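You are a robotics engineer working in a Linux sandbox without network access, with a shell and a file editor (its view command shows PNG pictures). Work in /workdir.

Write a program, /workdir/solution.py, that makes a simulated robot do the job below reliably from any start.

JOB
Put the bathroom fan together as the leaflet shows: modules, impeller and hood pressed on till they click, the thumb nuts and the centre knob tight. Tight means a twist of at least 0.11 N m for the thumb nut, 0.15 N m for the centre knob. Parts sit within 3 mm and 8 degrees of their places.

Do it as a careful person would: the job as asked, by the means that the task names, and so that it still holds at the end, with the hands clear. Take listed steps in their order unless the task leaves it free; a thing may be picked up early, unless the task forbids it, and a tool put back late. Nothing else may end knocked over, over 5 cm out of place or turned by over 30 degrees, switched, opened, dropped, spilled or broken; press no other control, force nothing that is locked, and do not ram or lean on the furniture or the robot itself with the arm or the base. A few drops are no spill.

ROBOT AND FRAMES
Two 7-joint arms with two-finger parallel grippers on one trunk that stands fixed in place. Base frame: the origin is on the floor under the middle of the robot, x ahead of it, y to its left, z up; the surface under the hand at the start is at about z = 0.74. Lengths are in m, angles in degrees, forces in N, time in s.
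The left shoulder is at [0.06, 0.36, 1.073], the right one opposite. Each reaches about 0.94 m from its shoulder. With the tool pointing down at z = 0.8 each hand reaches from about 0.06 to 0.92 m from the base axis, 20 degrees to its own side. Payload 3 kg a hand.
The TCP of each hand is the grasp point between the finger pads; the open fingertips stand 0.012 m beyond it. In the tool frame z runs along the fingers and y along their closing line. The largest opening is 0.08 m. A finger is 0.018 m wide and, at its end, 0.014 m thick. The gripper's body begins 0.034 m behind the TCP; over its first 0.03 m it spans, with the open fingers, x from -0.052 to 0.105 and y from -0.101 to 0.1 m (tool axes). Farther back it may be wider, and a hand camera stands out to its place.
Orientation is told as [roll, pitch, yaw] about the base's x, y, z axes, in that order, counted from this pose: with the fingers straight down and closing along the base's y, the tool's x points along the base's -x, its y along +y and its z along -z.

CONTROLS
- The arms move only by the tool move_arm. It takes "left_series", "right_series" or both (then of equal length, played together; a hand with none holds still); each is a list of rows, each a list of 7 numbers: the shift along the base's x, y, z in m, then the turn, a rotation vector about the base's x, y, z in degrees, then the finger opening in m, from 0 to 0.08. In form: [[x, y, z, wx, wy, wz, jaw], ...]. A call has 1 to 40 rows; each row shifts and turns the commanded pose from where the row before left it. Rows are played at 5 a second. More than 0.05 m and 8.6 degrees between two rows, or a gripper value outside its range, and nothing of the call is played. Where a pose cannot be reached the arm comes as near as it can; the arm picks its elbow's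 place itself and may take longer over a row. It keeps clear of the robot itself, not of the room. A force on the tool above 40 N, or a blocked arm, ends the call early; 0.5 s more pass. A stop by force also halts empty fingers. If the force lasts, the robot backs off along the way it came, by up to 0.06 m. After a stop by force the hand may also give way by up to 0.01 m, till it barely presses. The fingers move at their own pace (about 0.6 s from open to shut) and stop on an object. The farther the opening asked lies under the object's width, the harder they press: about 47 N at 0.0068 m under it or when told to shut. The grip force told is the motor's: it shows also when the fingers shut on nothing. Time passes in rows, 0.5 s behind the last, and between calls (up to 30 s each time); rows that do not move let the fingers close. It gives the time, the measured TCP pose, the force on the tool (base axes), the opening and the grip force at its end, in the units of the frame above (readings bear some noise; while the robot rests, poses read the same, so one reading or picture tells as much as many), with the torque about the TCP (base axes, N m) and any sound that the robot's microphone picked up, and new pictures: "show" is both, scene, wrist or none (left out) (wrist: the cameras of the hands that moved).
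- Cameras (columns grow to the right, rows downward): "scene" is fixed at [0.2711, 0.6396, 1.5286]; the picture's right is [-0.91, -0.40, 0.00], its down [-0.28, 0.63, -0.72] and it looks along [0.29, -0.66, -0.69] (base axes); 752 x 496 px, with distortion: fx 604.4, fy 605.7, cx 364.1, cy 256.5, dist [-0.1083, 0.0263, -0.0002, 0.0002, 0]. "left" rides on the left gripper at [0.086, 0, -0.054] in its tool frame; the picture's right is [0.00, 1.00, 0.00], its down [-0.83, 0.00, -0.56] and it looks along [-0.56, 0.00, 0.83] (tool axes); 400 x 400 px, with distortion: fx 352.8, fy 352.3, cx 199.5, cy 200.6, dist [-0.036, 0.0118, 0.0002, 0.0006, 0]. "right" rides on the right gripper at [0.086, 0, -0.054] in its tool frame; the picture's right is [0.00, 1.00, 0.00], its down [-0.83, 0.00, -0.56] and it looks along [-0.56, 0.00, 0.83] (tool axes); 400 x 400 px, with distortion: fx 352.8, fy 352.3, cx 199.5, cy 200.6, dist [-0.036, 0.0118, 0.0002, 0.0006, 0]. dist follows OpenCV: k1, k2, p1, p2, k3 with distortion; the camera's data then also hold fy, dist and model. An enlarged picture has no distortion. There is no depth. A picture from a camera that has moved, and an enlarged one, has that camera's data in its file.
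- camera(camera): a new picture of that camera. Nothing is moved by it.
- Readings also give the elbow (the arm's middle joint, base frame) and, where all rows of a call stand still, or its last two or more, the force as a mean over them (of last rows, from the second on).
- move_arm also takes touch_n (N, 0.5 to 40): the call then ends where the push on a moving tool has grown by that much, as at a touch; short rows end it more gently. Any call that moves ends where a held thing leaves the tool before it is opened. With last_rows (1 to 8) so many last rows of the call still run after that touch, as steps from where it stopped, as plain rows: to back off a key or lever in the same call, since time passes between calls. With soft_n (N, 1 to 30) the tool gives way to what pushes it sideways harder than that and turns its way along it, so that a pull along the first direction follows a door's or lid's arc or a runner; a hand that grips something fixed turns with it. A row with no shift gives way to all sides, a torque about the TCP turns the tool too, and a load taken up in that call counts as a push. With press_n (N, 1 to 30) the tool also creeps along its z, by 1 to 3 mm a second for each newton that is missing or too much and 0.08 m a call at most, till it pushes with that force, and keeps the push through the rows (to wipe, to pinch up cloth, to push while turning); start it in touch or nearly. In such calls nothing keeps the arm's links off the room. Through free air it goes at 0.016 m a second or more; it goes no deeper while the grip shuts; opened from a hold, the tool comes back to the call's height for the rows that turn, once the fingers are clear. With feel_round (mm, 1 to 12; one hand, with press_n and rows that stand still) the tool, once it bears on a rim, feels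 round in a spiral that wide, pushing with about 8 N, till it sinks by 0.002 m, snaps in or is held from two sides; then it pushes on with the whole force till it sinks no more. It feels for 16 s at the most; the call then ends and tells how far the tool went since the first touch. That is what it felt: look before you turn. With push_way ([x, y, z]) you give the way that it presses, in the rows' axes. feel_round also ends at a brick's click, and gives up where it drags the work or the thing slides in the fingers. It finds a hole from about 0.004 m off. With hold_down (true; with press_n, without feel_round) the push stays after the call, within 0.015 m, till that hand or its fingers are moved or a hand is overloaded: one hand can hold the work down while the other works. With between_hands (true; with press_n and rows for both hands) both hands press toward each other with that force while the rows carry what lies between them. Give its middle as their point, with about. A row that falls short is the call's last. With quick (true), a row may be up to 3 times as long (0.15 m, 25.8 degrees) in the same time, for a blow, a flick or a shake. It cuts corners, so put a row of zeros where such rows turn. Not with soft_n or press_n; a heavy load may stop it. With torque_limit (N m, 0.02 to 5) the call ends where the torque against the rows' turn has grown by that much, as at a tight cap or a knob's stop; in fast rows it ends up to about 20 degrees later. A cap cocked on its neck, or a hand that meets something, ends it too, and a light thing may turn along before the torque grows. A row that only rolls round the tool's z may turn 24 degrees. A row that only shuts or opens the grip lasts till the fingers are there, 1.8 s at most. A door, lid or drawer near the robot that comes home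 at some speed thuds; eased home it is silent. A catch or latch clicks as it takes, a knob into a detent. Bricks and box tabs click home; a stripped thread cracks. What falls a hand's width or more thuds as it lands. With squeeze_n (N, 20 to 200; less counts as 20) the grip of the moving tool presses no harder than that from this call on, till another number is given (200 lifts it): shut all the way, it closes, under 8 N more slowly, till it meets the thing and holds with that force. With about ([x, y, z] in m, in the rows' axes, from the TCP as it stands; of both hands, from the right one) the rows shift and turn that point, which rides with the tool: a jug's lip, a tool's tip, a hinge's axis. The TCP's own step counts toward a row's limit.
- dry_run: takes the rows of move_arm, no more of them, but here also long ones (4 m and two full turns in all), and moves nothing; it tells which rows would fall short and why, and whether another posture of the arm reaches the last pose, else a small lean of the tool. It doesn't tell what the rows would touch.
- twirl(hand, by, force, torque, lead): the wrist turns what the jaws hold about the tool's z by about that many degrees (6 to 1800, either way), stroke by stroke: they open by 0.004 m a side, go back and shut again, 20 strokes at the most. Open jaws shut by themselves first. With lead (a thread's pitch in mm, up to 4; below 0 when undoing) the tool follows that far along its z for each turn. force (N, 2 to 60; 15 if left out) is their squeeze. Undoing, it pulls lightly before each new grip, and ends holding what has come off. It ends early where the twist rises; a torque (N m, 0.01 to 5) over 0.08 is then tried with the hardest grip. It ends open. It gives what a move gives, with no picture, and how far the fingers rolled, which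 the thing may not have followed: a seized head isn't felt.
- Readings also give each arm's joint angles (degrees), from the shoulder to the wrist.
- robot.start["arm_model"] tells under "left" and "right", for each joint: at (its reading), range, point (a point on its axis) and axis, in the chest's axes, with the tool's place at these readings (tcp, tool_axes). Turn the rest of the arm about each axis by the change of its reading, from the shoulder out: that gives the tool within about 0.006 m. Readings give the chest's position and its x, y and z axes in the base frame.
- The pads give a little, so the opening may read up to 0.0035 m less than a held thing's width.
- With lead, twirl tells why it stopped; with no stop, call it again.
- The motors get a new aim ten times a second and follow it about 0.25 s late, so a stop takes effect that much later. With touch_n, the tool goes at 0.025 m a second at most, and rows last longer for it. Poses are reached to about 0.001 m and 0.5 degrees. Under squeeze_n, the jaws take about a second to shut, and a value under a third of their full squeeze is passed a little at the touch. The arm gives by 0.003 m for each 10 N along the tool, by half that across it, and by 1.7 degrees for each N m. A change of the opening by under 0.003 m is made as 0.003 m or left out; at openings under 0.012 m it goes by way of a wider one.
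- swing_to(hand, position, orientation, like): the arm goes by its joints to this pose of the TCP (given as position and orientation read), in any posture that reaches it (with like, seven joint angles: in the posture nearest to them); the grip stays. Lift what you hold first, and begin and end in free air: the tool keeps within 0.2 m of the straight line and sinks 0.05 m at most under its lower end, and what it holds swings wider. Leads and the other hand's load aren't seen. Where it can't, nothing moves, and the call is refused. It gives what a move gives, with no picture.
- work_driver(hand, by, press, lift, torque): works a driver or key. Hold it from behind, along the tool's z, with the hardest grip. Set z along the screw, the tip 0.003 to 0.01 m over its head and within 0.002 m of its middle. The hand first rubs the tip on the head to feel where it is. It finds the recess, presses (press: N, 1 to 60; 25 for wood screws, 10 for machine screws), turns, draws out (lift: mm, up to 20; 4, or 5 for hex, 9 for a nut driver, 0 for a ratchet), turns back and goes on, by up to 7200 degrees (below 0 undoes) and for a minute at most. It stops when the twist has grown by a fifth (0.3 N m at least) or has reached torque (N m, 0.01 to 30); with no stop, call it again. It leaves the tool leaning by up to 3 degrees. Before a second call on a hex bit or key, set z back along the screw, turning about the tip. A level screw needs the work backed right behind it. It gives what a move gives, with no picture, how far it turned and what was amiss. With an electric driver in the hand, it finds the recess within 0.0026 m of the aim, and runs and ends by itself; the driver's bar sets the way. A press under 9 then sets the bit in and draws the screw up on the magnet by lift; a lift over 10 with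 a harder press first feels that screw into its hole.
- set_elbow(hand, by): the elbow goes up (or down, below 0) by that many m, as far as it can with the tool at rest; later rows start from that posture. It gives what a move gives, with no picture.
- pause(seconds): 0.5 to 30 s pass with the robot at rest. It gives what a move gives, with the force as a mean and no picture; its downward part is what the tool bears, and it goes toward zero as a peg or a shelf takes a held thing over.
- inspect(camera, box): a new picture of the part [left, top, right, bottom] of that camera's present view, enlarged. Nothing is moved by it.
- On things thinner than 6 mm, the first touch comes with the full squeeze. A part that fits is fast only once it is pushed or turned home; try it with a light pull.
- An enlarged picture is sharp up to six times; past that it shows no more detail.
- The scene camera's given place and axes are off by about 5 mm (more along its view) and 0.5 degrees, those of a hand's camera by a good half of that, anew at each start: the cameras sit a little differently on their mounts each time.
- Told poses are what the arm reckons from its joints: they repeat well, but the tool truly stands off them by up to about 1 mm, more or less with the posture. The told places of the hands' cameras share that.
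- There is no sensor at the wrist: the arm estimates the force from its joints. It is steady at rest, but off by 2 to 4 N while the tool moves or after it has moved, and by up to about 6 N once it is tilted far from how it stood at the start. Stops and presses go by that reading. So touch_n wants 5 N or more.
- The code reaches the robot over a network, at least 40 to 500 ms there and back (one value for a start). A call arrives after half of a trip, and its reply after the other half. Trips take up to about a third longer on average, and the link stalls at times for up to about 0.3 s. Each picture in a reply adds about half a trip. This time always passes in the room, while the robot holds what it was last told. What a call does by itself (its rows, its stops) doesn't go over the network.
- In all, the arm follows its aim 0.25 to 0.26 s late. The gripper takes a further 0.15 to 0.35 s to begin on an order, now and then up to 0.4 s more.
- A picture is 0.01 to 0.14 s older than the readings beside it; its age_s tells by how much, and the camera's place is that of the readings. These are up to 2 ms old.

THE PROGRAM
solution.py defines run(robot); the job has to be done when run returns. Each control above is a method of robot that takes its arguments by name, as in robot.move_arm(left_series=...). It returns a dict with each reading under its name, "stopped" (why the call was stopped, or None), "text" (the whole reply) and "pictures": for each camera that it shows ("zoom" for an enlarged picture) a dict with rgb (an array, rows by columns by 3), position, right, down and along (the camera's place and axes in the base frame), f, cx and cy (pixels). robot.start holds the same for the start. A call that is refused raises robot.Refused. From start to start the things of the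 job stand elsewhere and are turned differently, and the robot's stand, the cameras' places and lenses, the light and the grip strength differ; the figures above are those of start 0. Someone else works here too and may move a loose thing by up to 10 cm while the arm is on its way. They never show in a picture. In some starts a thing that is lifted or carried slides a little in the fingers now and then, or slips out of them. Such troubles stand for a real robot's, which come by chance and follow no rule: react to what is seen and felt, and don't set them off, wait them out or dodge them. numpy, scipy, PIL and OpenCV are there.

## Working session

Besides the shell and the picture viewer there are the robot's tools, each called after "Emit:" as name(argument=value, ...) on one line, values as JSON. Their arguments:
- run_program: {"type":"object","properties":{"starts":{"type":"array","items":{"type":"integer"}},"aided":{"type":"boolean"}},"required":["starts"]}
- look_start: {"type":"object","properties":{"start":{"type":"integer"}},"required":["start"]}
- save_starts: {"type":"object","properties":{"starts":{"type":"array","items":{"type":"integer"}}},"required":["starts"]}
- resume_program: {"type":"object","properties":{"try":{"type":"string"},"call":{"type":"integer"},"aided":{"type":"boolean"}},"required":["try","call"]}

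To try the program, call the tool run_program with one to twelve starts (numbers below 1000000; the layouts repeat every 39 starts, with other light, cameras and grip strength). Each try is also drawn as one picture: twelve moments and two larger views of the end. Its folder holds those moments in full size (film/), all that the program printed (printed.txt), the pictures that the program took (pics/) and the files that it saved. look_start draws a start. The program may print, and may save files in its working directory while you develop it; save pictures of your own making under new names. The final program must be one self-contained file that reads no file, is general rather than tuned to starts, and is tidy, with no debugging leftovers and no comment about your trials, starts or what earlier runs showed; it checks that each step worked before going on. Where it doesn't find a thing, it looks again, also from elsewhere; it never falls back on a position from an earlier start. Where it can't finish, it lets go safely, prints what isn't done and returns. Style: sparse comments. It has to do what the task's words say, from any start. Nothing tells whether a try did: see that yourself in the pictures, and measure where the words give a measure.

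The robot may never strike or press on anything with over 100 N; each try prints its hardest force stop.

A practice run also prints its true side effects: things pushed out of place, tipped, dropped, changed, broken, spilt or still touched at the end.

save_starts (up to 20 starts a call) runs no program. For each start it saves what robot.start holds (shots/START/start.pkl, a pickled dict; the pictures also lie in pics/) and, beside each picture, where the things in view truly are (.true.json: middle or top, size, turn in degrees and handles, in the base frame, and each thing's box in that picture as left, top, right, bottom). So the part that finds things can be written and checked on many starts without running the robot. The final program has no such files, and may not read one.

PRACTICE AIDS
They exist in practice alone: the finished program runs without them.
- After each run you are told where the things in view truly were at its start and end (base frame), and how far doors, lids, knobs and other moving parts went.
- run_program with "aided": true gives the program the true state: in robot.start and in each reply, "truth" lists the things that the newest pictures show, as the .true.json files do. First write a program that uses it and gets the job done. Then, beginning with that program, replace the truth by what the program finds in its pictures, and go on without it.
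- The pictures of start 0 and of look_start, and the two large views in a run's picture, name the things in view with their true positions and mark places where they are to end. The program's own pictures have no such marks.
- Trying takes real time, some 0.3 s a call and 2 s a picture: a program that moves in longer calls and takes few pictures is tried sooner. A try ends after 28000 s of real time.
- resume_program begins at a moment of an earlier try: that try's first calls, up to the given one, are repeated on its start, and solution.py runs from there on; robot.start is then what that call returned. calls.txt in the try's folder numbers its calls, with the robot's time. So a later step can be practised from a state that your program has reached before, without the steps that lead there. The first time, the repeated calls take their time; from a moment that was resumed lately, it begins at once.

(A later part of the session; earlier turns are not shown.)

Emit:
run_program(starts=[1132,1135,1138,1141,1144,1147,1150,1153,1156,1159,1162,1165])

```text
start 1132: the program ran to its end; ended at 1742 s after 545 calls; force stops 0; side effects: none; picture: runs/066_start1132/film.png
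truly, at the start (base frame, m): fan back plate middle [0.608, 0.009, 0.758], turned 72.0 degrees; rubber bush middle [0.571, 0.238, 0.745], turned 106.0 degrees; rubber bush middle [0.694, 0.255, 0.745], turned 137.0 degrees; rubber bush middle [0.625, 0.406, 0.745], turned -114.0 degrees; fan motor middle [0.809, 0.123, 0.769], turned -81.0 degrees; capacitor middle [0.671, 0.354, 0.757], turned 121.0 degrees; filter mat middle [0.739, -0.453, 0.748], turned -48.0 degrees; front disc middle [0.53, -0.227, 0.748], turned -84.0 degrees; thumb nut middle [0.621, 0.303, 0.746], turned -171.0 degrees; thumb nut middle [0.772, 0.307, 0.746], turned 26.0 degrees; thumb nut middle [0.905, 0.323, 0.746], turned -16.0 degrees; impeller middle [0.758, 0.422, 0.753], turned 5.0 degrees; timer module middle [0.517, 0.236, 0.751], turned -75.0 degrees; humidity module middle [0.789, 0.254, 0.751], turned 162.0 degrees; fan hood middle [0.759, -0.242, 0.801], turned -88.0 degrees; centre knob middle [0.518, -0.353, 0.749], turned 11.0 degrees
truly, at the end (base frame, m): fan back plate middle [0.586, 0.022, 0.758], turned 66.0 degrees; rubber bush middle [0.63, 0.055, 0.755], turned 68.0 degrees; rubber bush middle [0.535, 0.044, 0.755], turned 129.0 degrees; rubber bush middle [0.592, -0.033, 0.755], turned -151.0 degrees; fan motor middle [0.597, 0.031, 0.777], turned -54.0 degrees; capacitor middle [0.642, -0.003, 0.761], turned 97.0 degrees; filter mat middle [0.586, 0.022, 0.83], turned 2.0 degrees; front disc middle [0.585, 0.022, 0.848], turned -63.0 degrees; thumb nut middle [0.535, 0.044, 0.769], turned 162.0 degrees; thumb nut middle [0.592, -0.033, 0.769], turned -13.0 degrees; thumb nut middle [0.63, 0.054, 0.769], turned -139.0 degrees; impeller middle [0.586,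 0.022, 0.801], turned -34.0 degrees; timer module middle [0.512, -0.004, 0.763], turned -113.0 degrees; humidity module middle [0.555, 0.093, 0.763], turned 67.0 degrees; fan hood middle [0.586, 0.022, 0.805], turned -114.0 degrees; centre knob middle [0.586, 0.022, 0.865], turned 19.0 degrees
the fan is together

start 1135: the program ran to its end; ended at 1728 s after 603 calls; force stops 0; side effects: none; picture: runs/066_start1135/film.png
truly, at the start (base frame, m): fan back plate middle [0.729, 0.073, 0.758], turned -88.0 degrees; rubber bush middle [0.555, 0.153, 0.745], turned 157.0 degrees; rubber bush middle [0.611, 0.232, 0.745], turned 158.0 degrees; rubber bush middle [0.543, 0.399, 0.745], turned -77.0 degrees; fan motor middle [0.84, 0.246, 0.769], turned -95.0 degrees; capacitor middle [0.878, 0.375, 0.757], turned -23.0 degrees; filter mat middle [0.603, -0.421, 0.748], turned -115.0 degrees; front disc middle [0.596, -0.182, 0.748], turned -14.0 degrees; thumb nut middle [0.875, 0.072, 0.746], turned -131.0 degrees; thumb nut middle [0.546, 0.298, 0.746], turned -138.0 degrees; thumb nut middle [0.6, 0.405, 0.746], turned 89.0 degrees; impeller middle [0.759, 0.393, 0.753], turned -97.0 degrees; timer module middle [0.745, 0.209, 0.751], turned -161.0 degrees; humidity module middle [0.611, 0.333, 0.751], turned 123.0 degrees; fan hood middle [0.813, -0.211, 0.801], turned -87.0 degrees; centre knob middle [0.558, 0.015, 0.749], turned 129.0 degrees
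truly, at the end (base frame, m): fan back plate middle [0.675, 0.069, 0.758], turned -92.0 degrees; rubber bush middle [0.646, 0.023, 0.755], turned 137.0 degrees; rubber bush middle [0.648, 0.118, 0.755], turned 156.0 degrees; rubber bush middle [0.73, 0.067, 0.755], turned -79.0 degrees; fan motor middle [0.689, 0.069, 0.777], turned -91.0 degrees; capacitor middle [0.614, 0.071, 0.761], turned -70.0 degrees; filter mat middle [0.675, 0.069, 0.83], turned -86.0 degrees; front disc middle [0.675, 0.069, 0.848], turned -16.0 degrees; thumb nut middle [0.646, 0.022, 0.769], turned -28.0 degrees; thumb nut middle [0.649, 0.118, 0.769], turned -177.0 degrees; thumb nut middle [0.73, 0.067, 0.769], turned 80.0 degrees; impeller middle [0.675, 0.069, 0.801], turned -113.0 degrees; timer module middle [0.733, 0.12, 0.763], turned 88.0 degrees; humidity module middle [0.73, 0.014, 0.763], turned 88.0 degrees; fan hood middle [0.675, 0.069, 0.805], turned -92.0 degrees; centre knob middle [0.675, 0.069, 0.865], turned 115.0 degrees
the fingers did not close on the rubber bush
the fan is together

start 1138: the program ran to its end; ended at 1840 s after 669 calls; force stops 0; side effects: none; picture: runs/066_start1138/film.png
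truly, at the start (base frame, m): fan back plate middle [0.806, -0.04, 0.758], turned 70.0 degrees; rubber bush middle [0.657, 0.066, 0.745], turned -95.0 degrees; rubber bush middle [0.596, 0.222, 0.745], turned 46.0 degrees; rubber bush middle [0.695, 0.254, 0.745], turned 29.0 degrees; fan motor middle [0.826, 0.18, 0.769], turned 13.0 degrees; capacitor middle [0.646, 0.147, 0.757], turned 120.0 degrees; filter mat middle [0.744, -0.536, 0.748], turned -103.0 degrees; front disc middle [0.671, -0.268, 0.748], turned -90.0 degrees; thumb nut middle [0.614, -0.014, 0.746], turned -164.0 degrees; thumb nut middle [0.642, 0.222, 0.746], turned -81.0 degrees; thumb nut middle [0.655, -0.117, 0.746], turned -9.0 degrees; impeller middle [0.899, 0.336, 0.753], turned 64.0 degrees; timer module middle [0.719, 0.178, 0.751], turned 58.0 degrees; humidity module middle [0.843, 0.442, 0.751], turned 47.0 degrees; fan hood middle [0.856, -0.312, 0.801], turned 180.0 degrees; centre knob middle [0.582, -0.424, 0.749], turned -106.0 degrees
truly, at the end (base frame, m): fan back plate middle [0.685, 0.017, 0.758], turned 65.0 degrees; rubber bush middle [0.636, 0.039, 0.755], turned -93.0 degrees; rubber bush middle [0.73, 0.048, 0.755], turned 6.0 degrees; rubber bush middle [0.69, -0.038, 0.755], turned -12.0 degrees; fan motor middle [0.696, 0.025, 0.777], turned -55.0 degrees; capacitor middle [0.74, -0.009, 0.761], turned 125.0 degrees; front disc middle [0.685, 0.017, 0.848], turned -70.0 degrees; thumb nut middle [0.73, 0.048, 0.769], turned 134.0 degrees; thumb nut middle [0.635, 0.04, 0.769], turned -103.0 degrees; impeller middle [0.685, 0.017, 0.801], turned -6.0 degrees; timer module middle [0.611, -0.008, 0.764], turned 66.0 degrees; humidity module middle [0.656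, 0.089, 0.763], turned 66.0 degrees; fan hood middle [0.685, 0.017, 0.805], turned -115.0 degrees; centre knob middle [0.685, 0.017, 0.865], turned -78.0 degrees
the fan is together

start 1141: the program ran to its end; ended at 1730 s after 643 calls; force stops 0; side effects: none; picture: runs/066_start1141/film.png
truly, at the start (base frame, m): fan back plate middle [0.725, -0.086, 0.758], turned 99.0 degrees; rubber bush middle [0.536, 0.237, 0.745], turned -31.0 degrees; rubber bush middle [0.814, 0.101, 0.745], turned 102.0 degrees; rubber bush middle [0.597, 0.217, 0.745], turned 154.0 degrees; fan motor middle [0.734, 0.096, 0.769], turned -94.0 degrees; capacitor middle [0.536, -0.01, 0.757], turned 15.0 degrees; filter mat middle [0.853, -0.535, 0.748], turned 122.0 degrees; front disc middle [0.586, -0.398, 0.748], turned 0.0 degrees; thumb nut middle [0.83, 0.17, 0.746], turned 49.0 degrees; thumb nut middle [0.874, 0.033, 0.746], turned 51.0 degrees; thumb nut middle [0.587, 0.173, 0.746], turned -40.0 degrees; impeller middle [0.831, 0.288, 0.753], turned 160.0 degrees; timer module middle [0.645, 0.23, 0.751], turned 92.0 degrees; humidity module middle [0.63, 0.351, 0.751], turned 25.0 degrees; fan hood middle [0.789, -0.305, 0.801], turned -92.0 degrees; centre knob middle [0.662, -0.591, 0.749], turned 68.0 degrees
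truly, at the end (base frame, m): fan back plate middle [0.67, -0.044, 0.758], turned 96.0 degrees; rubber bush middle [0.616, -0.049, 0.755], turned -26.0 degrees; rubber bush middle [0.702, -0.089, 0.755], turned 78.0 degrees; rubber bush middle [0.692, 0.006, 0.755], turned -171.0 degrees; fan motor middle [0.675, -0.031, 0.777], turned -25.0 degrees; capacitor middle [0.731, -0.038, 0.761], turned -9.0 degrees; filter mat middle [0.669, -0.044, 0.83], turned -158.0 degrees; front disc middle [0.669, -0.044, 0.848], turned 19.0 degrees; thumb nut middle [0.702, -0.089, 0.769], turned 10.0 degrees; thumb nut middle [0.693, 0.006, 0.769], turned 11.0 degrees; thumb nut middle [0.615, -0.049, 0.769], turned -30.0 degrees; impeller middle [0.669, -0.044, 0.801], turned 135.0 degrees; timer module middle [0.618, -0.102, 0.763], turned 96.0 degrees; humidity module middle [0.608, 0.003, 0.763], turned -85.0 degrees; fan hood middle [0.67, -0.044, 0.805], turned -85.0 degrees; centre knob middle [0.67, -0.044, 0.865], turned 95.0 degrees
the fan is together

start 1144: the program ran to its end; ended at 1850 s after 678 calls; force stops 0; side effects: none; picture: runs/066_start1144/film.png
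truly, at the start (base frame, m): fan back plate middle [0.66, -0.1, 0.758], turned -90.0 degrees; rubber bush middle [0.504, 0.091, 0.745], turned -112.0 degrees; rubber bush middle [0.622, 0.051, 0.745], turned -59.0 degrees; rubber bush middle [0.695, 0.028, 0.745], turned 88.0 degrees; fan motor middle [0.619, 0.362, 0.769], turned -124.0 degrees; capacitor middle [0.773, 0.187, 0.757], turned 144.0 degrees; filter mat middle [0.733, -0.491, 0.748], turned -88.0 degrees; front disc middle [0.547, -0.448, 0.748], turned -90.0 degrees; thumb nut middle [0.488, -0.106, 0.746], turned -2.0 degrees; thumb nut middle [0.497, 0.177, 0.746], turned -86.0 degrees; thumb nut middle [0.609, 0.148, 0.746], turned 169.0 degrees; impeller middle [0.844, 0.297, 0.753], turned -170.0 degrees; timer module middle [0.747, 0.089, 0.751], turned 107.0 degrees; humidity module middle [0.834, 0.187, 0.751], turned -161.0 degrees; fan hood middle [0.742, -0.313, 0.801], turned -85.0 degrees; centre knob middle [0.864, -0.51, 0.749], turned 35.0 degrees
truly, at the end (base frame, m): fan back plate middle [0.641, -0.074, 0.758], turned -92.0 degrees; rubber bush middle [0.696, -0.076, 0.755], turned -81.0 degrees; rubber bush middle [0.615, -0.025, 0.755], turned -69.0 degrees; rubber bush middle [0.612, -0.121, 0.755], turned 92.0 degrees; fan motor middle [0.656, -0.074, 0.777], turned -92.0 degrees; capacitor middle [0.58, -0.071, 0.761], turned 141.0 degrees; front disc middle [0.641, -0.075, 0.848], turned -62.0 degrees; thumb nut middle [0.696, -0.077, 0.769], turned -77.0 degrees; thumb nut middle [0.612, -0.121, 0.769], turned 138.0 degrees; impeller middle [0.642, -0.074, 0.801], turned 127.0 degrees; timer module middle [0.701, -0.024, 0.764], turned 88.0 degrees; humidity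 module middle [0.696, -0.13, 0.763], turned 88.0 degrees; fan hood middle [0.641, -0.074, 0.805], turned -92.0 degrees; centre knob middle [0.641, -0.074, 0.865], turned 100.0 degrees
the fan is together

start 1147: the program ran to its end; ended at 1711 s after 626 calls; force stops 0; side effects: none; picture: runs/066_start1147/film.png
truly, at the start (base frame, m): fan back plate middle [0.671, -0.103, 0.758], turned -98.0 degrees; rubber bush middle [0.536, -0.04, 0.745], turned 178.0 degrees; rubber bush middle [0.566, 0.201, 0.745], turned -74.0 degrees; rubber bush middle [0.783, 0.295, 0.745], turned -130.0 degrees; fan motor middle [0.731, 0.112, 0.769], turned 50.0 degrees; capacitor middle [0.524, -0.099, 0.757], turned 19.0 degrees; filter mat middle [0.835, -0.503, 0.748], turned 168.0 degrees; front disc middle [0.536, -0.345, 0.748], turned 6.0 degrees; thumb nut middle [0.553, 0.085, 0.746], turned -71.0 degrees; thumb nut middle [0.789, 0.402, 0.746], turned -132.0 degrees; thumb nut middle [0.815, -0.062, 0.746], turned -96.0 degrees; impeller middle [0.7, 0.262, 0.753], turned -97.0 degrees; timer module middle [0.614, 0.375, 0.751], turned -41.0 degrees; humidity module middle [0.576, 0.268, 0.751], turned 92.0 degrees; fan hood middle [0.73, -0.317, 0.801], turned -93.0 degrees; centre knob middle [0.567, -0.486, 0.749], turned -62.0 degrees
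truly, at the end (base frame, m): fan back plate middle [0.646, -0.051, 0.758], turned -99.0 degrees; rubber bush middle [0.701, -0.06, 0.755], turned -60.0 degrees; rubber bush middle [0.627, 0.0, 0.755], turned -170.0 degrees; fan motor middle [0.641, -0.038, 0.777], turned 21.0 degrees; front disc middle [0.645, -0.052, 0.848], turned 27.0 degrees; thumb nut middle [0.626, 0.0, 0.769], turned -86.0 degrees; thumb nut middle [0.7, -0.06, 0.769], turned -140.0 degrees; impeller middle [0.646, -0.051, 0.801], turned -106.0 degrees; timer module middle [0.711, -0.008, 0.764], turned 81.0 degrees; humidity module middle [0.694, -0.112, 0.763], turned 81.0 degrees; fan hood middle [0.646, -0.051, 0.805], turned -99.0 degrees; centre knob middle [0.646, -0.051, 0.865], turned -31.0 degrees
the fan is together

start 1150: the program ran to its end; ended at 1804 s after 674 calls; force stops 0; side effects: none; picture: runs/066_start1150/film.png
truly, at the start (base frame, m): fan back plate middle [0.747, -0.052, 0.758], turned 3.0 degrees; rubber bush middle [0.536, 0.22, 0.745], turned 157.0 degrees; rubber bush middle [0.829, 0.331, 0.745], turned -117.0 degrees; rubber bush middle [0.605, -0.115, 0.745], turned -156.0 degrees; fan motor middle [0.817, 0.16, 0.769], turned 15.0 degrees; capacitor middle [0.555, 0.062, 0.757], turned 145.0 degrees; filter mat middle [0.67, -0.537, 0.748], turned 97.0 degrees; front disc middle [0.551, -0.246, 0.748], turned -91.0 degrees; thumb nut middle [0.577, 0.4, 0.746], turned 126.0 degrees; thumb nut middle [0.607, 0.093, 0.746], turned 63.0 degrees; thumb nut middle [0.506, -0.01, 0.746], turned -116.0 degrees; impeller middle [0.659, 0.452, 0.753], turned -175.0 degrees; timer module middle [0.653, 0.208, 0.751], turned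 -132.0 degrees; humidity module middle [0.591, 0.3, 0.751], turned 156.0 degrees; fan hood middle [0.733, -0.274, 0.801], turned -93.0 degrees; centre knob middle [0.642, -0.406, 0.749], turned 70.0 degrees
truly, at the end (base frame, m): fan back plate middle [0.688, -0.028, 0.758], turned 1.0 degrees; rubber bush middle [0.687, 0.027, 0.755], turned 126.0 degrees; rubber bush middle [0.641, -0.056, 0.755], turned 175.0 degrees; fan motor middle [0.687, -0.013, 0.777], turned 1.0 degrees; capacitor middle [0.688, -0.089, 0.761], turned 131.0 degrees; front disc middle [0.689, -0.028, 0.848], turned -90.0 degrees; thumb nut middle [0.641, -0.056, 0.769], turned 43.0 degrees; thumb nut middle [0.687, 0.027, 0.769], turned -121.0 degrees; timer module middle [0.634, 0.028, 0.763], turned -180.0 degrees; fan hood middle [0.688, -0.028, 0.805], turned -89.0 degrees; centre knob middle [0.688, -0.028, 0.865], turned 97.0 degrees
the left hand was stopped: stopped in row 8 (left hand): the held thing left the tool; the commanded pose is now the measured one
the right hand was stopped: stopped in row 5 (right hand): the held thing left the tool; the commanded pose is now the measured one
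the fan is together

start 1153: the program ran to its end; ended at 1782 s after 686 calls; force stops 0; side effects: none; picture: runs/066_start1153/film.png
truly, at the start (base frame, m): fan back plate middle [0.702, -0.106, 0.758], turned -88.0 degrees; rubber bush middle [0.603, 0.02, 0.745], turned -55.0 degrees; rubber bush middle [0.568, -0.084, 0.745], turned -112.0 degrees; rubber bush middle [0.682, 0.22, 0.745], turned 117.0 degrees; fan motor middle [0.778, 0.073, 0.769], turned 97.0 degrees; capacitor middle [0.548, -0.167, 0.757], turned 33.0 degrees; filter mat middle [0.749, -0.501, 0.748], turned 2.0 degrees; front disc middle [0.563, -0.295, 0.748], turned -88.0 degrees; thumb nut middle [0.554, 0.129, 0.746], turned 162.0 degrees; thumb nut middle [0.733, 0.168, 0.746], turned 75.0 degrees; thumb nut middle [0.558, 0.074, 0.746], turned -117.0 degrees; impeller middle [0.508, 0.353, 0.753], turned -19.0 degrees; timer module middle [0.755, 0.265, 0.751], turned -132.0 degrees; humidity module middle [0.663, 0.082, 0.751], turned 9.0 degrees; fan hood middle [0.748, -0.315, 0.801], turned -87.0 degrees; centre knob middle [0.596, -0.428, 0.749], turned -142.0 degrees
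truly, at the end (base frame, m): fan back plate middle [0.645, -0.048, 0.758], turned -93.0 degrees; rubber bush middle [0.7, -0.051, 0.755], turned 114.0 degrees; fan motor middle [0.638, -0.035, 0.777], turned 27.0 degrees; filter mat middle [0.646, -0.049, 0.83], turned 27.0 degrees; front disc middle [0.645, -0.048, 0.848], turned -74.0 degrees; thumb nut middle [0.616, -0.094, 0.769], turned 43.0 degrees; timer module middle [0.705, 0.002, 0.763], turned 87.0 degrees; humidity module middle [0.7, -0.104, 0.763], turned -92.0 degrees; fan hood middle [0.645, -0.048, 0.805], turned -93.0 degrees; centre knob middle [0.645, -0.048, 0.865], turned -121.0 degrees
the right hand was stopped: stopped in row 11 (right hand): the held thing left the tool; the commanded pose is now the measured one
the fan is together

start 1156: the program ran to its end; ended at 1522 s after 600 calls; force stops 1, the hardest at 40 N; side effects: none; picture: runs/066_start1156/film.png
truly, at the start (base frame, m): fan back plate middle [0.681, 0.05, 0.758], turned -90.0 degrees; rubber bush middle [0.516, 0.218, 0.745], turned -165.0 degrees; rubber bush middle [0.755, 0.261, 0.745], turned 172.0 degrees; rubber bush middle [0.805, 0.136, 0.745], turned 96.0 degrees; fan motor middle [0.638, 0.257, 0.769], turned -97.0 degrees; capacitor middle [0.727, 0.375, 0.757], turned 24.0 degrees; filter mat middle [0.592, -0.437, 0.748], turned -48.0 degrees; front disc middle [0.515, -0.151, 0.748], turned 66.0 degrees; thumb nut middle [0.811, 0.062, 0.746], turned 107.0 degrees; thumb nut middle [0.547, 0.157, 0.746], turned 60.0 degrees; thumb nut middle [0.492, 0.052, 0.746], turned 34.0 degrees; impeller middle [0.868, 0.501, 0.753], turned -169.0 degrees; timer module middle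 [0.614, 0.397, 0.751], turned 162.0 degrees; humidity module middle [0.608, 0.518, 0.751], turned -84.0 degrees; fan hood middle [0.768, -0.176, 0.801], turned -110.0 degrees; centre knob middle [0.513, -0.3, 0.749], turned 49.0 degrees
truly, at the end (base frame, m): fan back plate middle [0.641, 0.093, 0.758], turned -100.0 degrees; rubber bush middle [0.622, 0.145, 0.755], turned 171.0 degrees; rubber bush middle [0.695, 0.084, 0.755], turned 177.0 degrees; rubber bush middle [0.606, 0.051, 0.755], turned 38.0 degrees; fan motor middle [0.656, 0.092, 0.777], turned -100.0 degrees; capacitor middle [0.581, 0.104, 0.761], turned 15.0 degrees; filter mat middle [0.641, 0.094, 0.83], turned -13.0 degrees; front disc middle [0.641, 0.093, 0.848], turned 78.0 degrees; thumb nut middle [0.606, 0.051, 0.769], turned 49.0 degrees; thumb nut middle [0.622, 0.145, 0.769], turned 34.0 degrees; thumb nut middle [0.695, 0.084, 0.769], turned 32.0 degrees; timer module middle [0.706, 0.136, 0.763], turned 81.0 degrees; fan hood middle [0.641, 0.093, 0.805], turned -99.0 degrees; centre knob middle [0.641, 0.093, 0.865], turned 45.0 degrees
the fan is together

start 1159: the program ran to its end; ended at 1903 s after 621 calls; force stops 0; side effects: none; picture: runs/066_start1159/film.png
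truly, at the start (base frame, m): fan back plate middle [0.681, -0.165, 0.758], turned 177.0 degrees; rubber bush middle [0.459, -0.178, 0.745], turned 131.0 degrees; rubber bush middle [0.523, -0.091, 0.745], turned 134.0 degrees; rubber bush middle [0.388, 0.006, 0.745], turned -79.0 degrees; fan motor middle [0.594, 0.037, 0.769], turned 112.0 degrees; capacitor middle [0.7, 0.118, 0.757], turned -111.0 degrees; filter mat middle [0.798, -0.586, 0.748], turned -65.0 degrees; front disc middle [0.438, -0.369, 0.748], turned -85.0 degrees; thumb nut middle [0.419, -0.133, 0.746], turned 66.0 degrees; thumb nut middle [0.732, -0.024, 0.746], turned -162.0 degrees; thumb nut middle [0.51, 0.175, 0.746], turned 1.0 degrees; impeller middle [0.697, 0.239, 0.753], turned 161.0 degrees; timer module middle [0.457, 0.169, 0.751], turned -109.0 degrees; humidity module middle [0.519, 0.226, 0.751], turned 154.0 degrees; fan hood middle [0.677, -0.398, 0.801], turned -87.0 degrees; centre knob middle [0.534, -0.514, 0.749], turned 130.0 degrees
truly, at the end (base frame, m): fan back plate middle [0.578, -0.131, 0.758], turned 172.0 degrees; rubber bush middle [0.57, -0.186, 0.755], turned 111.0 degrees; fan motor middle [0.567, -0.124, 0.777], turned 52.0 degrees; capacitor middle [0.587, -0.071, 0.761], turned -120.0 degrees; filter mat middle [0.578, -0.132, 0.83], turned -29.0 degrees; front disc middle [0.578, -0.132, 0.848], turned -78.0 degrees; thumb nut middle [0.629, -0.111, 0.769], turned 176.0 degrees; thumb nut middle [0.535, -0.097, 0.769], turned 42.0 degrees; impeller middle [0.578, -0.132, 0.801], turned 138.0 degrees; timer module middle [0.622, -0.196, 0.764], turned -8.0 degrees; humidity module middle [0.517, -0.18, 0.764], turned 172.0 degrees; fan hood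 middle [0.578, -0.131, 0.805], turned -98.0 degrees; centre knob middle [0.578, -0.131, 0.865], turned 158.0 degrees
the right hand was stopped: stopped in row 7 (right hand): the held thing left the tool; the commanded pose is now the measured one
the fan is together

start 1162: the program ran to its end; ended at 1768 s after 665 calls; force stops 0; side effects: none; picture: runs/066_start1162/film.png
truly, at the start (base frame, m): fan back plate middle [0.657, -0.032, 0.758], turned 95.0 degrees; rubber bush middle [0.522, -0.008, 0.745], turned 12.0 degrees; rubber bush middle [0.796, 0.038, 0.745], turned 66.0 degrees; rubber bush middle [0.634, 0.418, 0.745], turned 148.0 degrees; fan motor middle [0.662, 0.183, 0.769], turned -8.0 degrees; capacitor middle [0.865, 0.023, 0.757], turned -86.0 degrees; filter mat middle [0.794, -0.474, 0.748], turned -166.0 degrees; front disc middle [0.547, -0.282, 0.748], turned -120.0 degrees; thumb nut middle [0.559, 0.283, 0.746], turned -78.0 degrees; thumb nut middle [0.594, 0.327, 0.746], turned 118.0 degrees; thumb nut middle [0.496, 0.264, 0.746], turned 78.0 degrees; impeller middle [0.889, 0.27, 0.753], turned 13.0 degrees; timer module middle [0.686, 0.311, 0.751], turned -98.0 degrees; humidity module middle [0.501, 0.138, 0.751], turned -150.0 degrees; fan hood middle [0.753, -0.243, 0.801], turned 89.0 degrees; centre knob middle [0.521, -0.108, 0.749], turned -82.0 degrees
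truly, at the end (base frame, m): fan back plate middle [0.659, 0.009, 0.758], turned 89.0 degrees; rubber bush middle [0.687, 0.057, 0.755], turned 52.0 degrees; rubber bush middle [0.603, 0.01, 0.755], turned 148.0 degrees; fan motor middle [0.666, 0.021, 0.777], turned -30.0 degrees; filter mat middle [0.658, 0.008, 0.83], turned -137.0 degrees; front disc middle [0.658, 0.009, 0.848], turned -106.0 degrees; thumb nut middle [0.687, 0.056, 0.769], turned -138.0 degrees; thumb nut middle [0.604, 0.01, 0.769], turned 104.0 degrees; thumb nut middle [0.686, -0.039, 0.769], turned 45.0 degrees; impeller middle [0.659, 0.009, 0.801], turned -48.0 degrees; timer module middle [0.601, -0.043, 0.763], turned -91.0 degrees; humidity module middle [0.603, 0.063, 0.763], turned 90.0 degrees; fan hood middle [0.659, 0.009, 0.805], turned 89.0 degrees; centre knob middle [0.659, 0.009, 0.865], turned -57.0 degrees
the left hand was stopped: stopped in row 4 (left hand): the held thing left the tool; the commanded pose is now the measured one
the fan is together

start 1165: the program ran to its end; ended at 1653 s after 620 calls; force stops 0; side effects: none; picture: runs/066_start1165/film.png
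truly, at the start (base frame, m): fan back plate middle [0.771, -0.052, 0.758], turned -93.0 degrees; rubber bush middle [0.588, -0.091, 0.745], turned 113.0 degrees; rubber bush middle [0.566, 0.1, 0.745], turned 63.0 degrees; rubber bush middle [0.609, -0.131, 0.745], turned 135.0 degrees; fan motor middle [0.795, 0.182, 0.769], turned 145.0 degrees; capacitor middle [0.524, 0.208, 0.757], turned -131.0 degrees; filter mat middle [0.906, -0.489, 0.748], turned -109.0 degrees; front disc middle [0.601, -0.271, 0.748], turned -93.0 degrees; thumb nut middle [0.687, 0.272, 0.746], turned 144.0 degrees; thumb nut middle [0.597, 0.163, 0.746], turned -110.0 degrees; thumb nut middle [0.56, 0.278, 0.746], turned 90.0 degrees; impeller middle [0.821, 0.394, 0.753], turned -20.0 degrees; timer module middle [0.627, 0.103, 0.751], turned 131.0 degrees; humidity module middle [0.599, -0.036, 0.751], turned -16.0 degrees; fan hood middle [0.81, -0.293, 0.801], turned -92.0 degrees; centre knob middle [0.543, -0.432, 0.749], turned 102.0 degrees
truly, at the end (base frame, m): fan back plate middle [0.678, 0.034, 0.758], turned -102.0 degrees; fan motor middle [0.668, 0.024, 0.777], turned 138.0 degrees; front disc middle [0.677, 0.034, 0.848], turned -75.0 degrees; thumb nut middle [0.641, -0.007, 0.769], turned 99.0 degrees; thumb nut middle [0.732, 0.023, 0.769], turned -119.0 degrees; impeller middle [0.678, 0.034, 0.801], turned -48.0 degrees; timer module middle [0.745, 0.074, 0.764], turned 78.0 degrees; fan hood middle [0.678, 0.034, 0.805], turned -101.0 degrees; centre knob middle [0.678, 0.034, 0.865], turned 126.0 degrees
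the fan is together
```

```bash
cd /workdir; cat tmp/inner.py; python3 tmp/inner.py 066
```

```text
import cv2,glob,json,sys,os,numpy as np
ims=[]
for d in sorted(glob.glob(f'/workdir/runs/{sys.argv[1]}_start*')):
    best=None
    for f in sorted(glob.glob(d+'/pics/*zoom.png'),key=lambda f:-int(os.path.basename(f).split('_')[0])):
        im=cv2.imread(f); h=cv2.cvtColor(im,cv2.COLOR_BGR2HSV).astype(int)
        m=lambda a,b,s:((h[...,0]>=a)&(h[...,0]<=b)&(h[...,1]>s)&(h[...,2]>40)).mean()
        if m(80,99,90)>0.015 and m(101,120,110)>0.0005 and m(48,76,80)>0.0005 and m(3,28,130)>0.002: best=im; break
    im=cv2.resize(best,(400,400),interpolation=cv2.INTER_AREA) if best is not None else np.zeros((400,400,3),np.uint8)
    cv2.putText(im,d.split('start')[1]+' '+f.split('/')[-1][:4],(5,20),0,.7,(0,255,255),2); ims.append(im)
ims+=[ims[0]*0]*(-len(ims)%4)
cv2.imwrite('/workdir/tmp/m.png',np.vstack([np.hstack(ims[i:i+4]) for i in range(0,len(ims),4)]))
```

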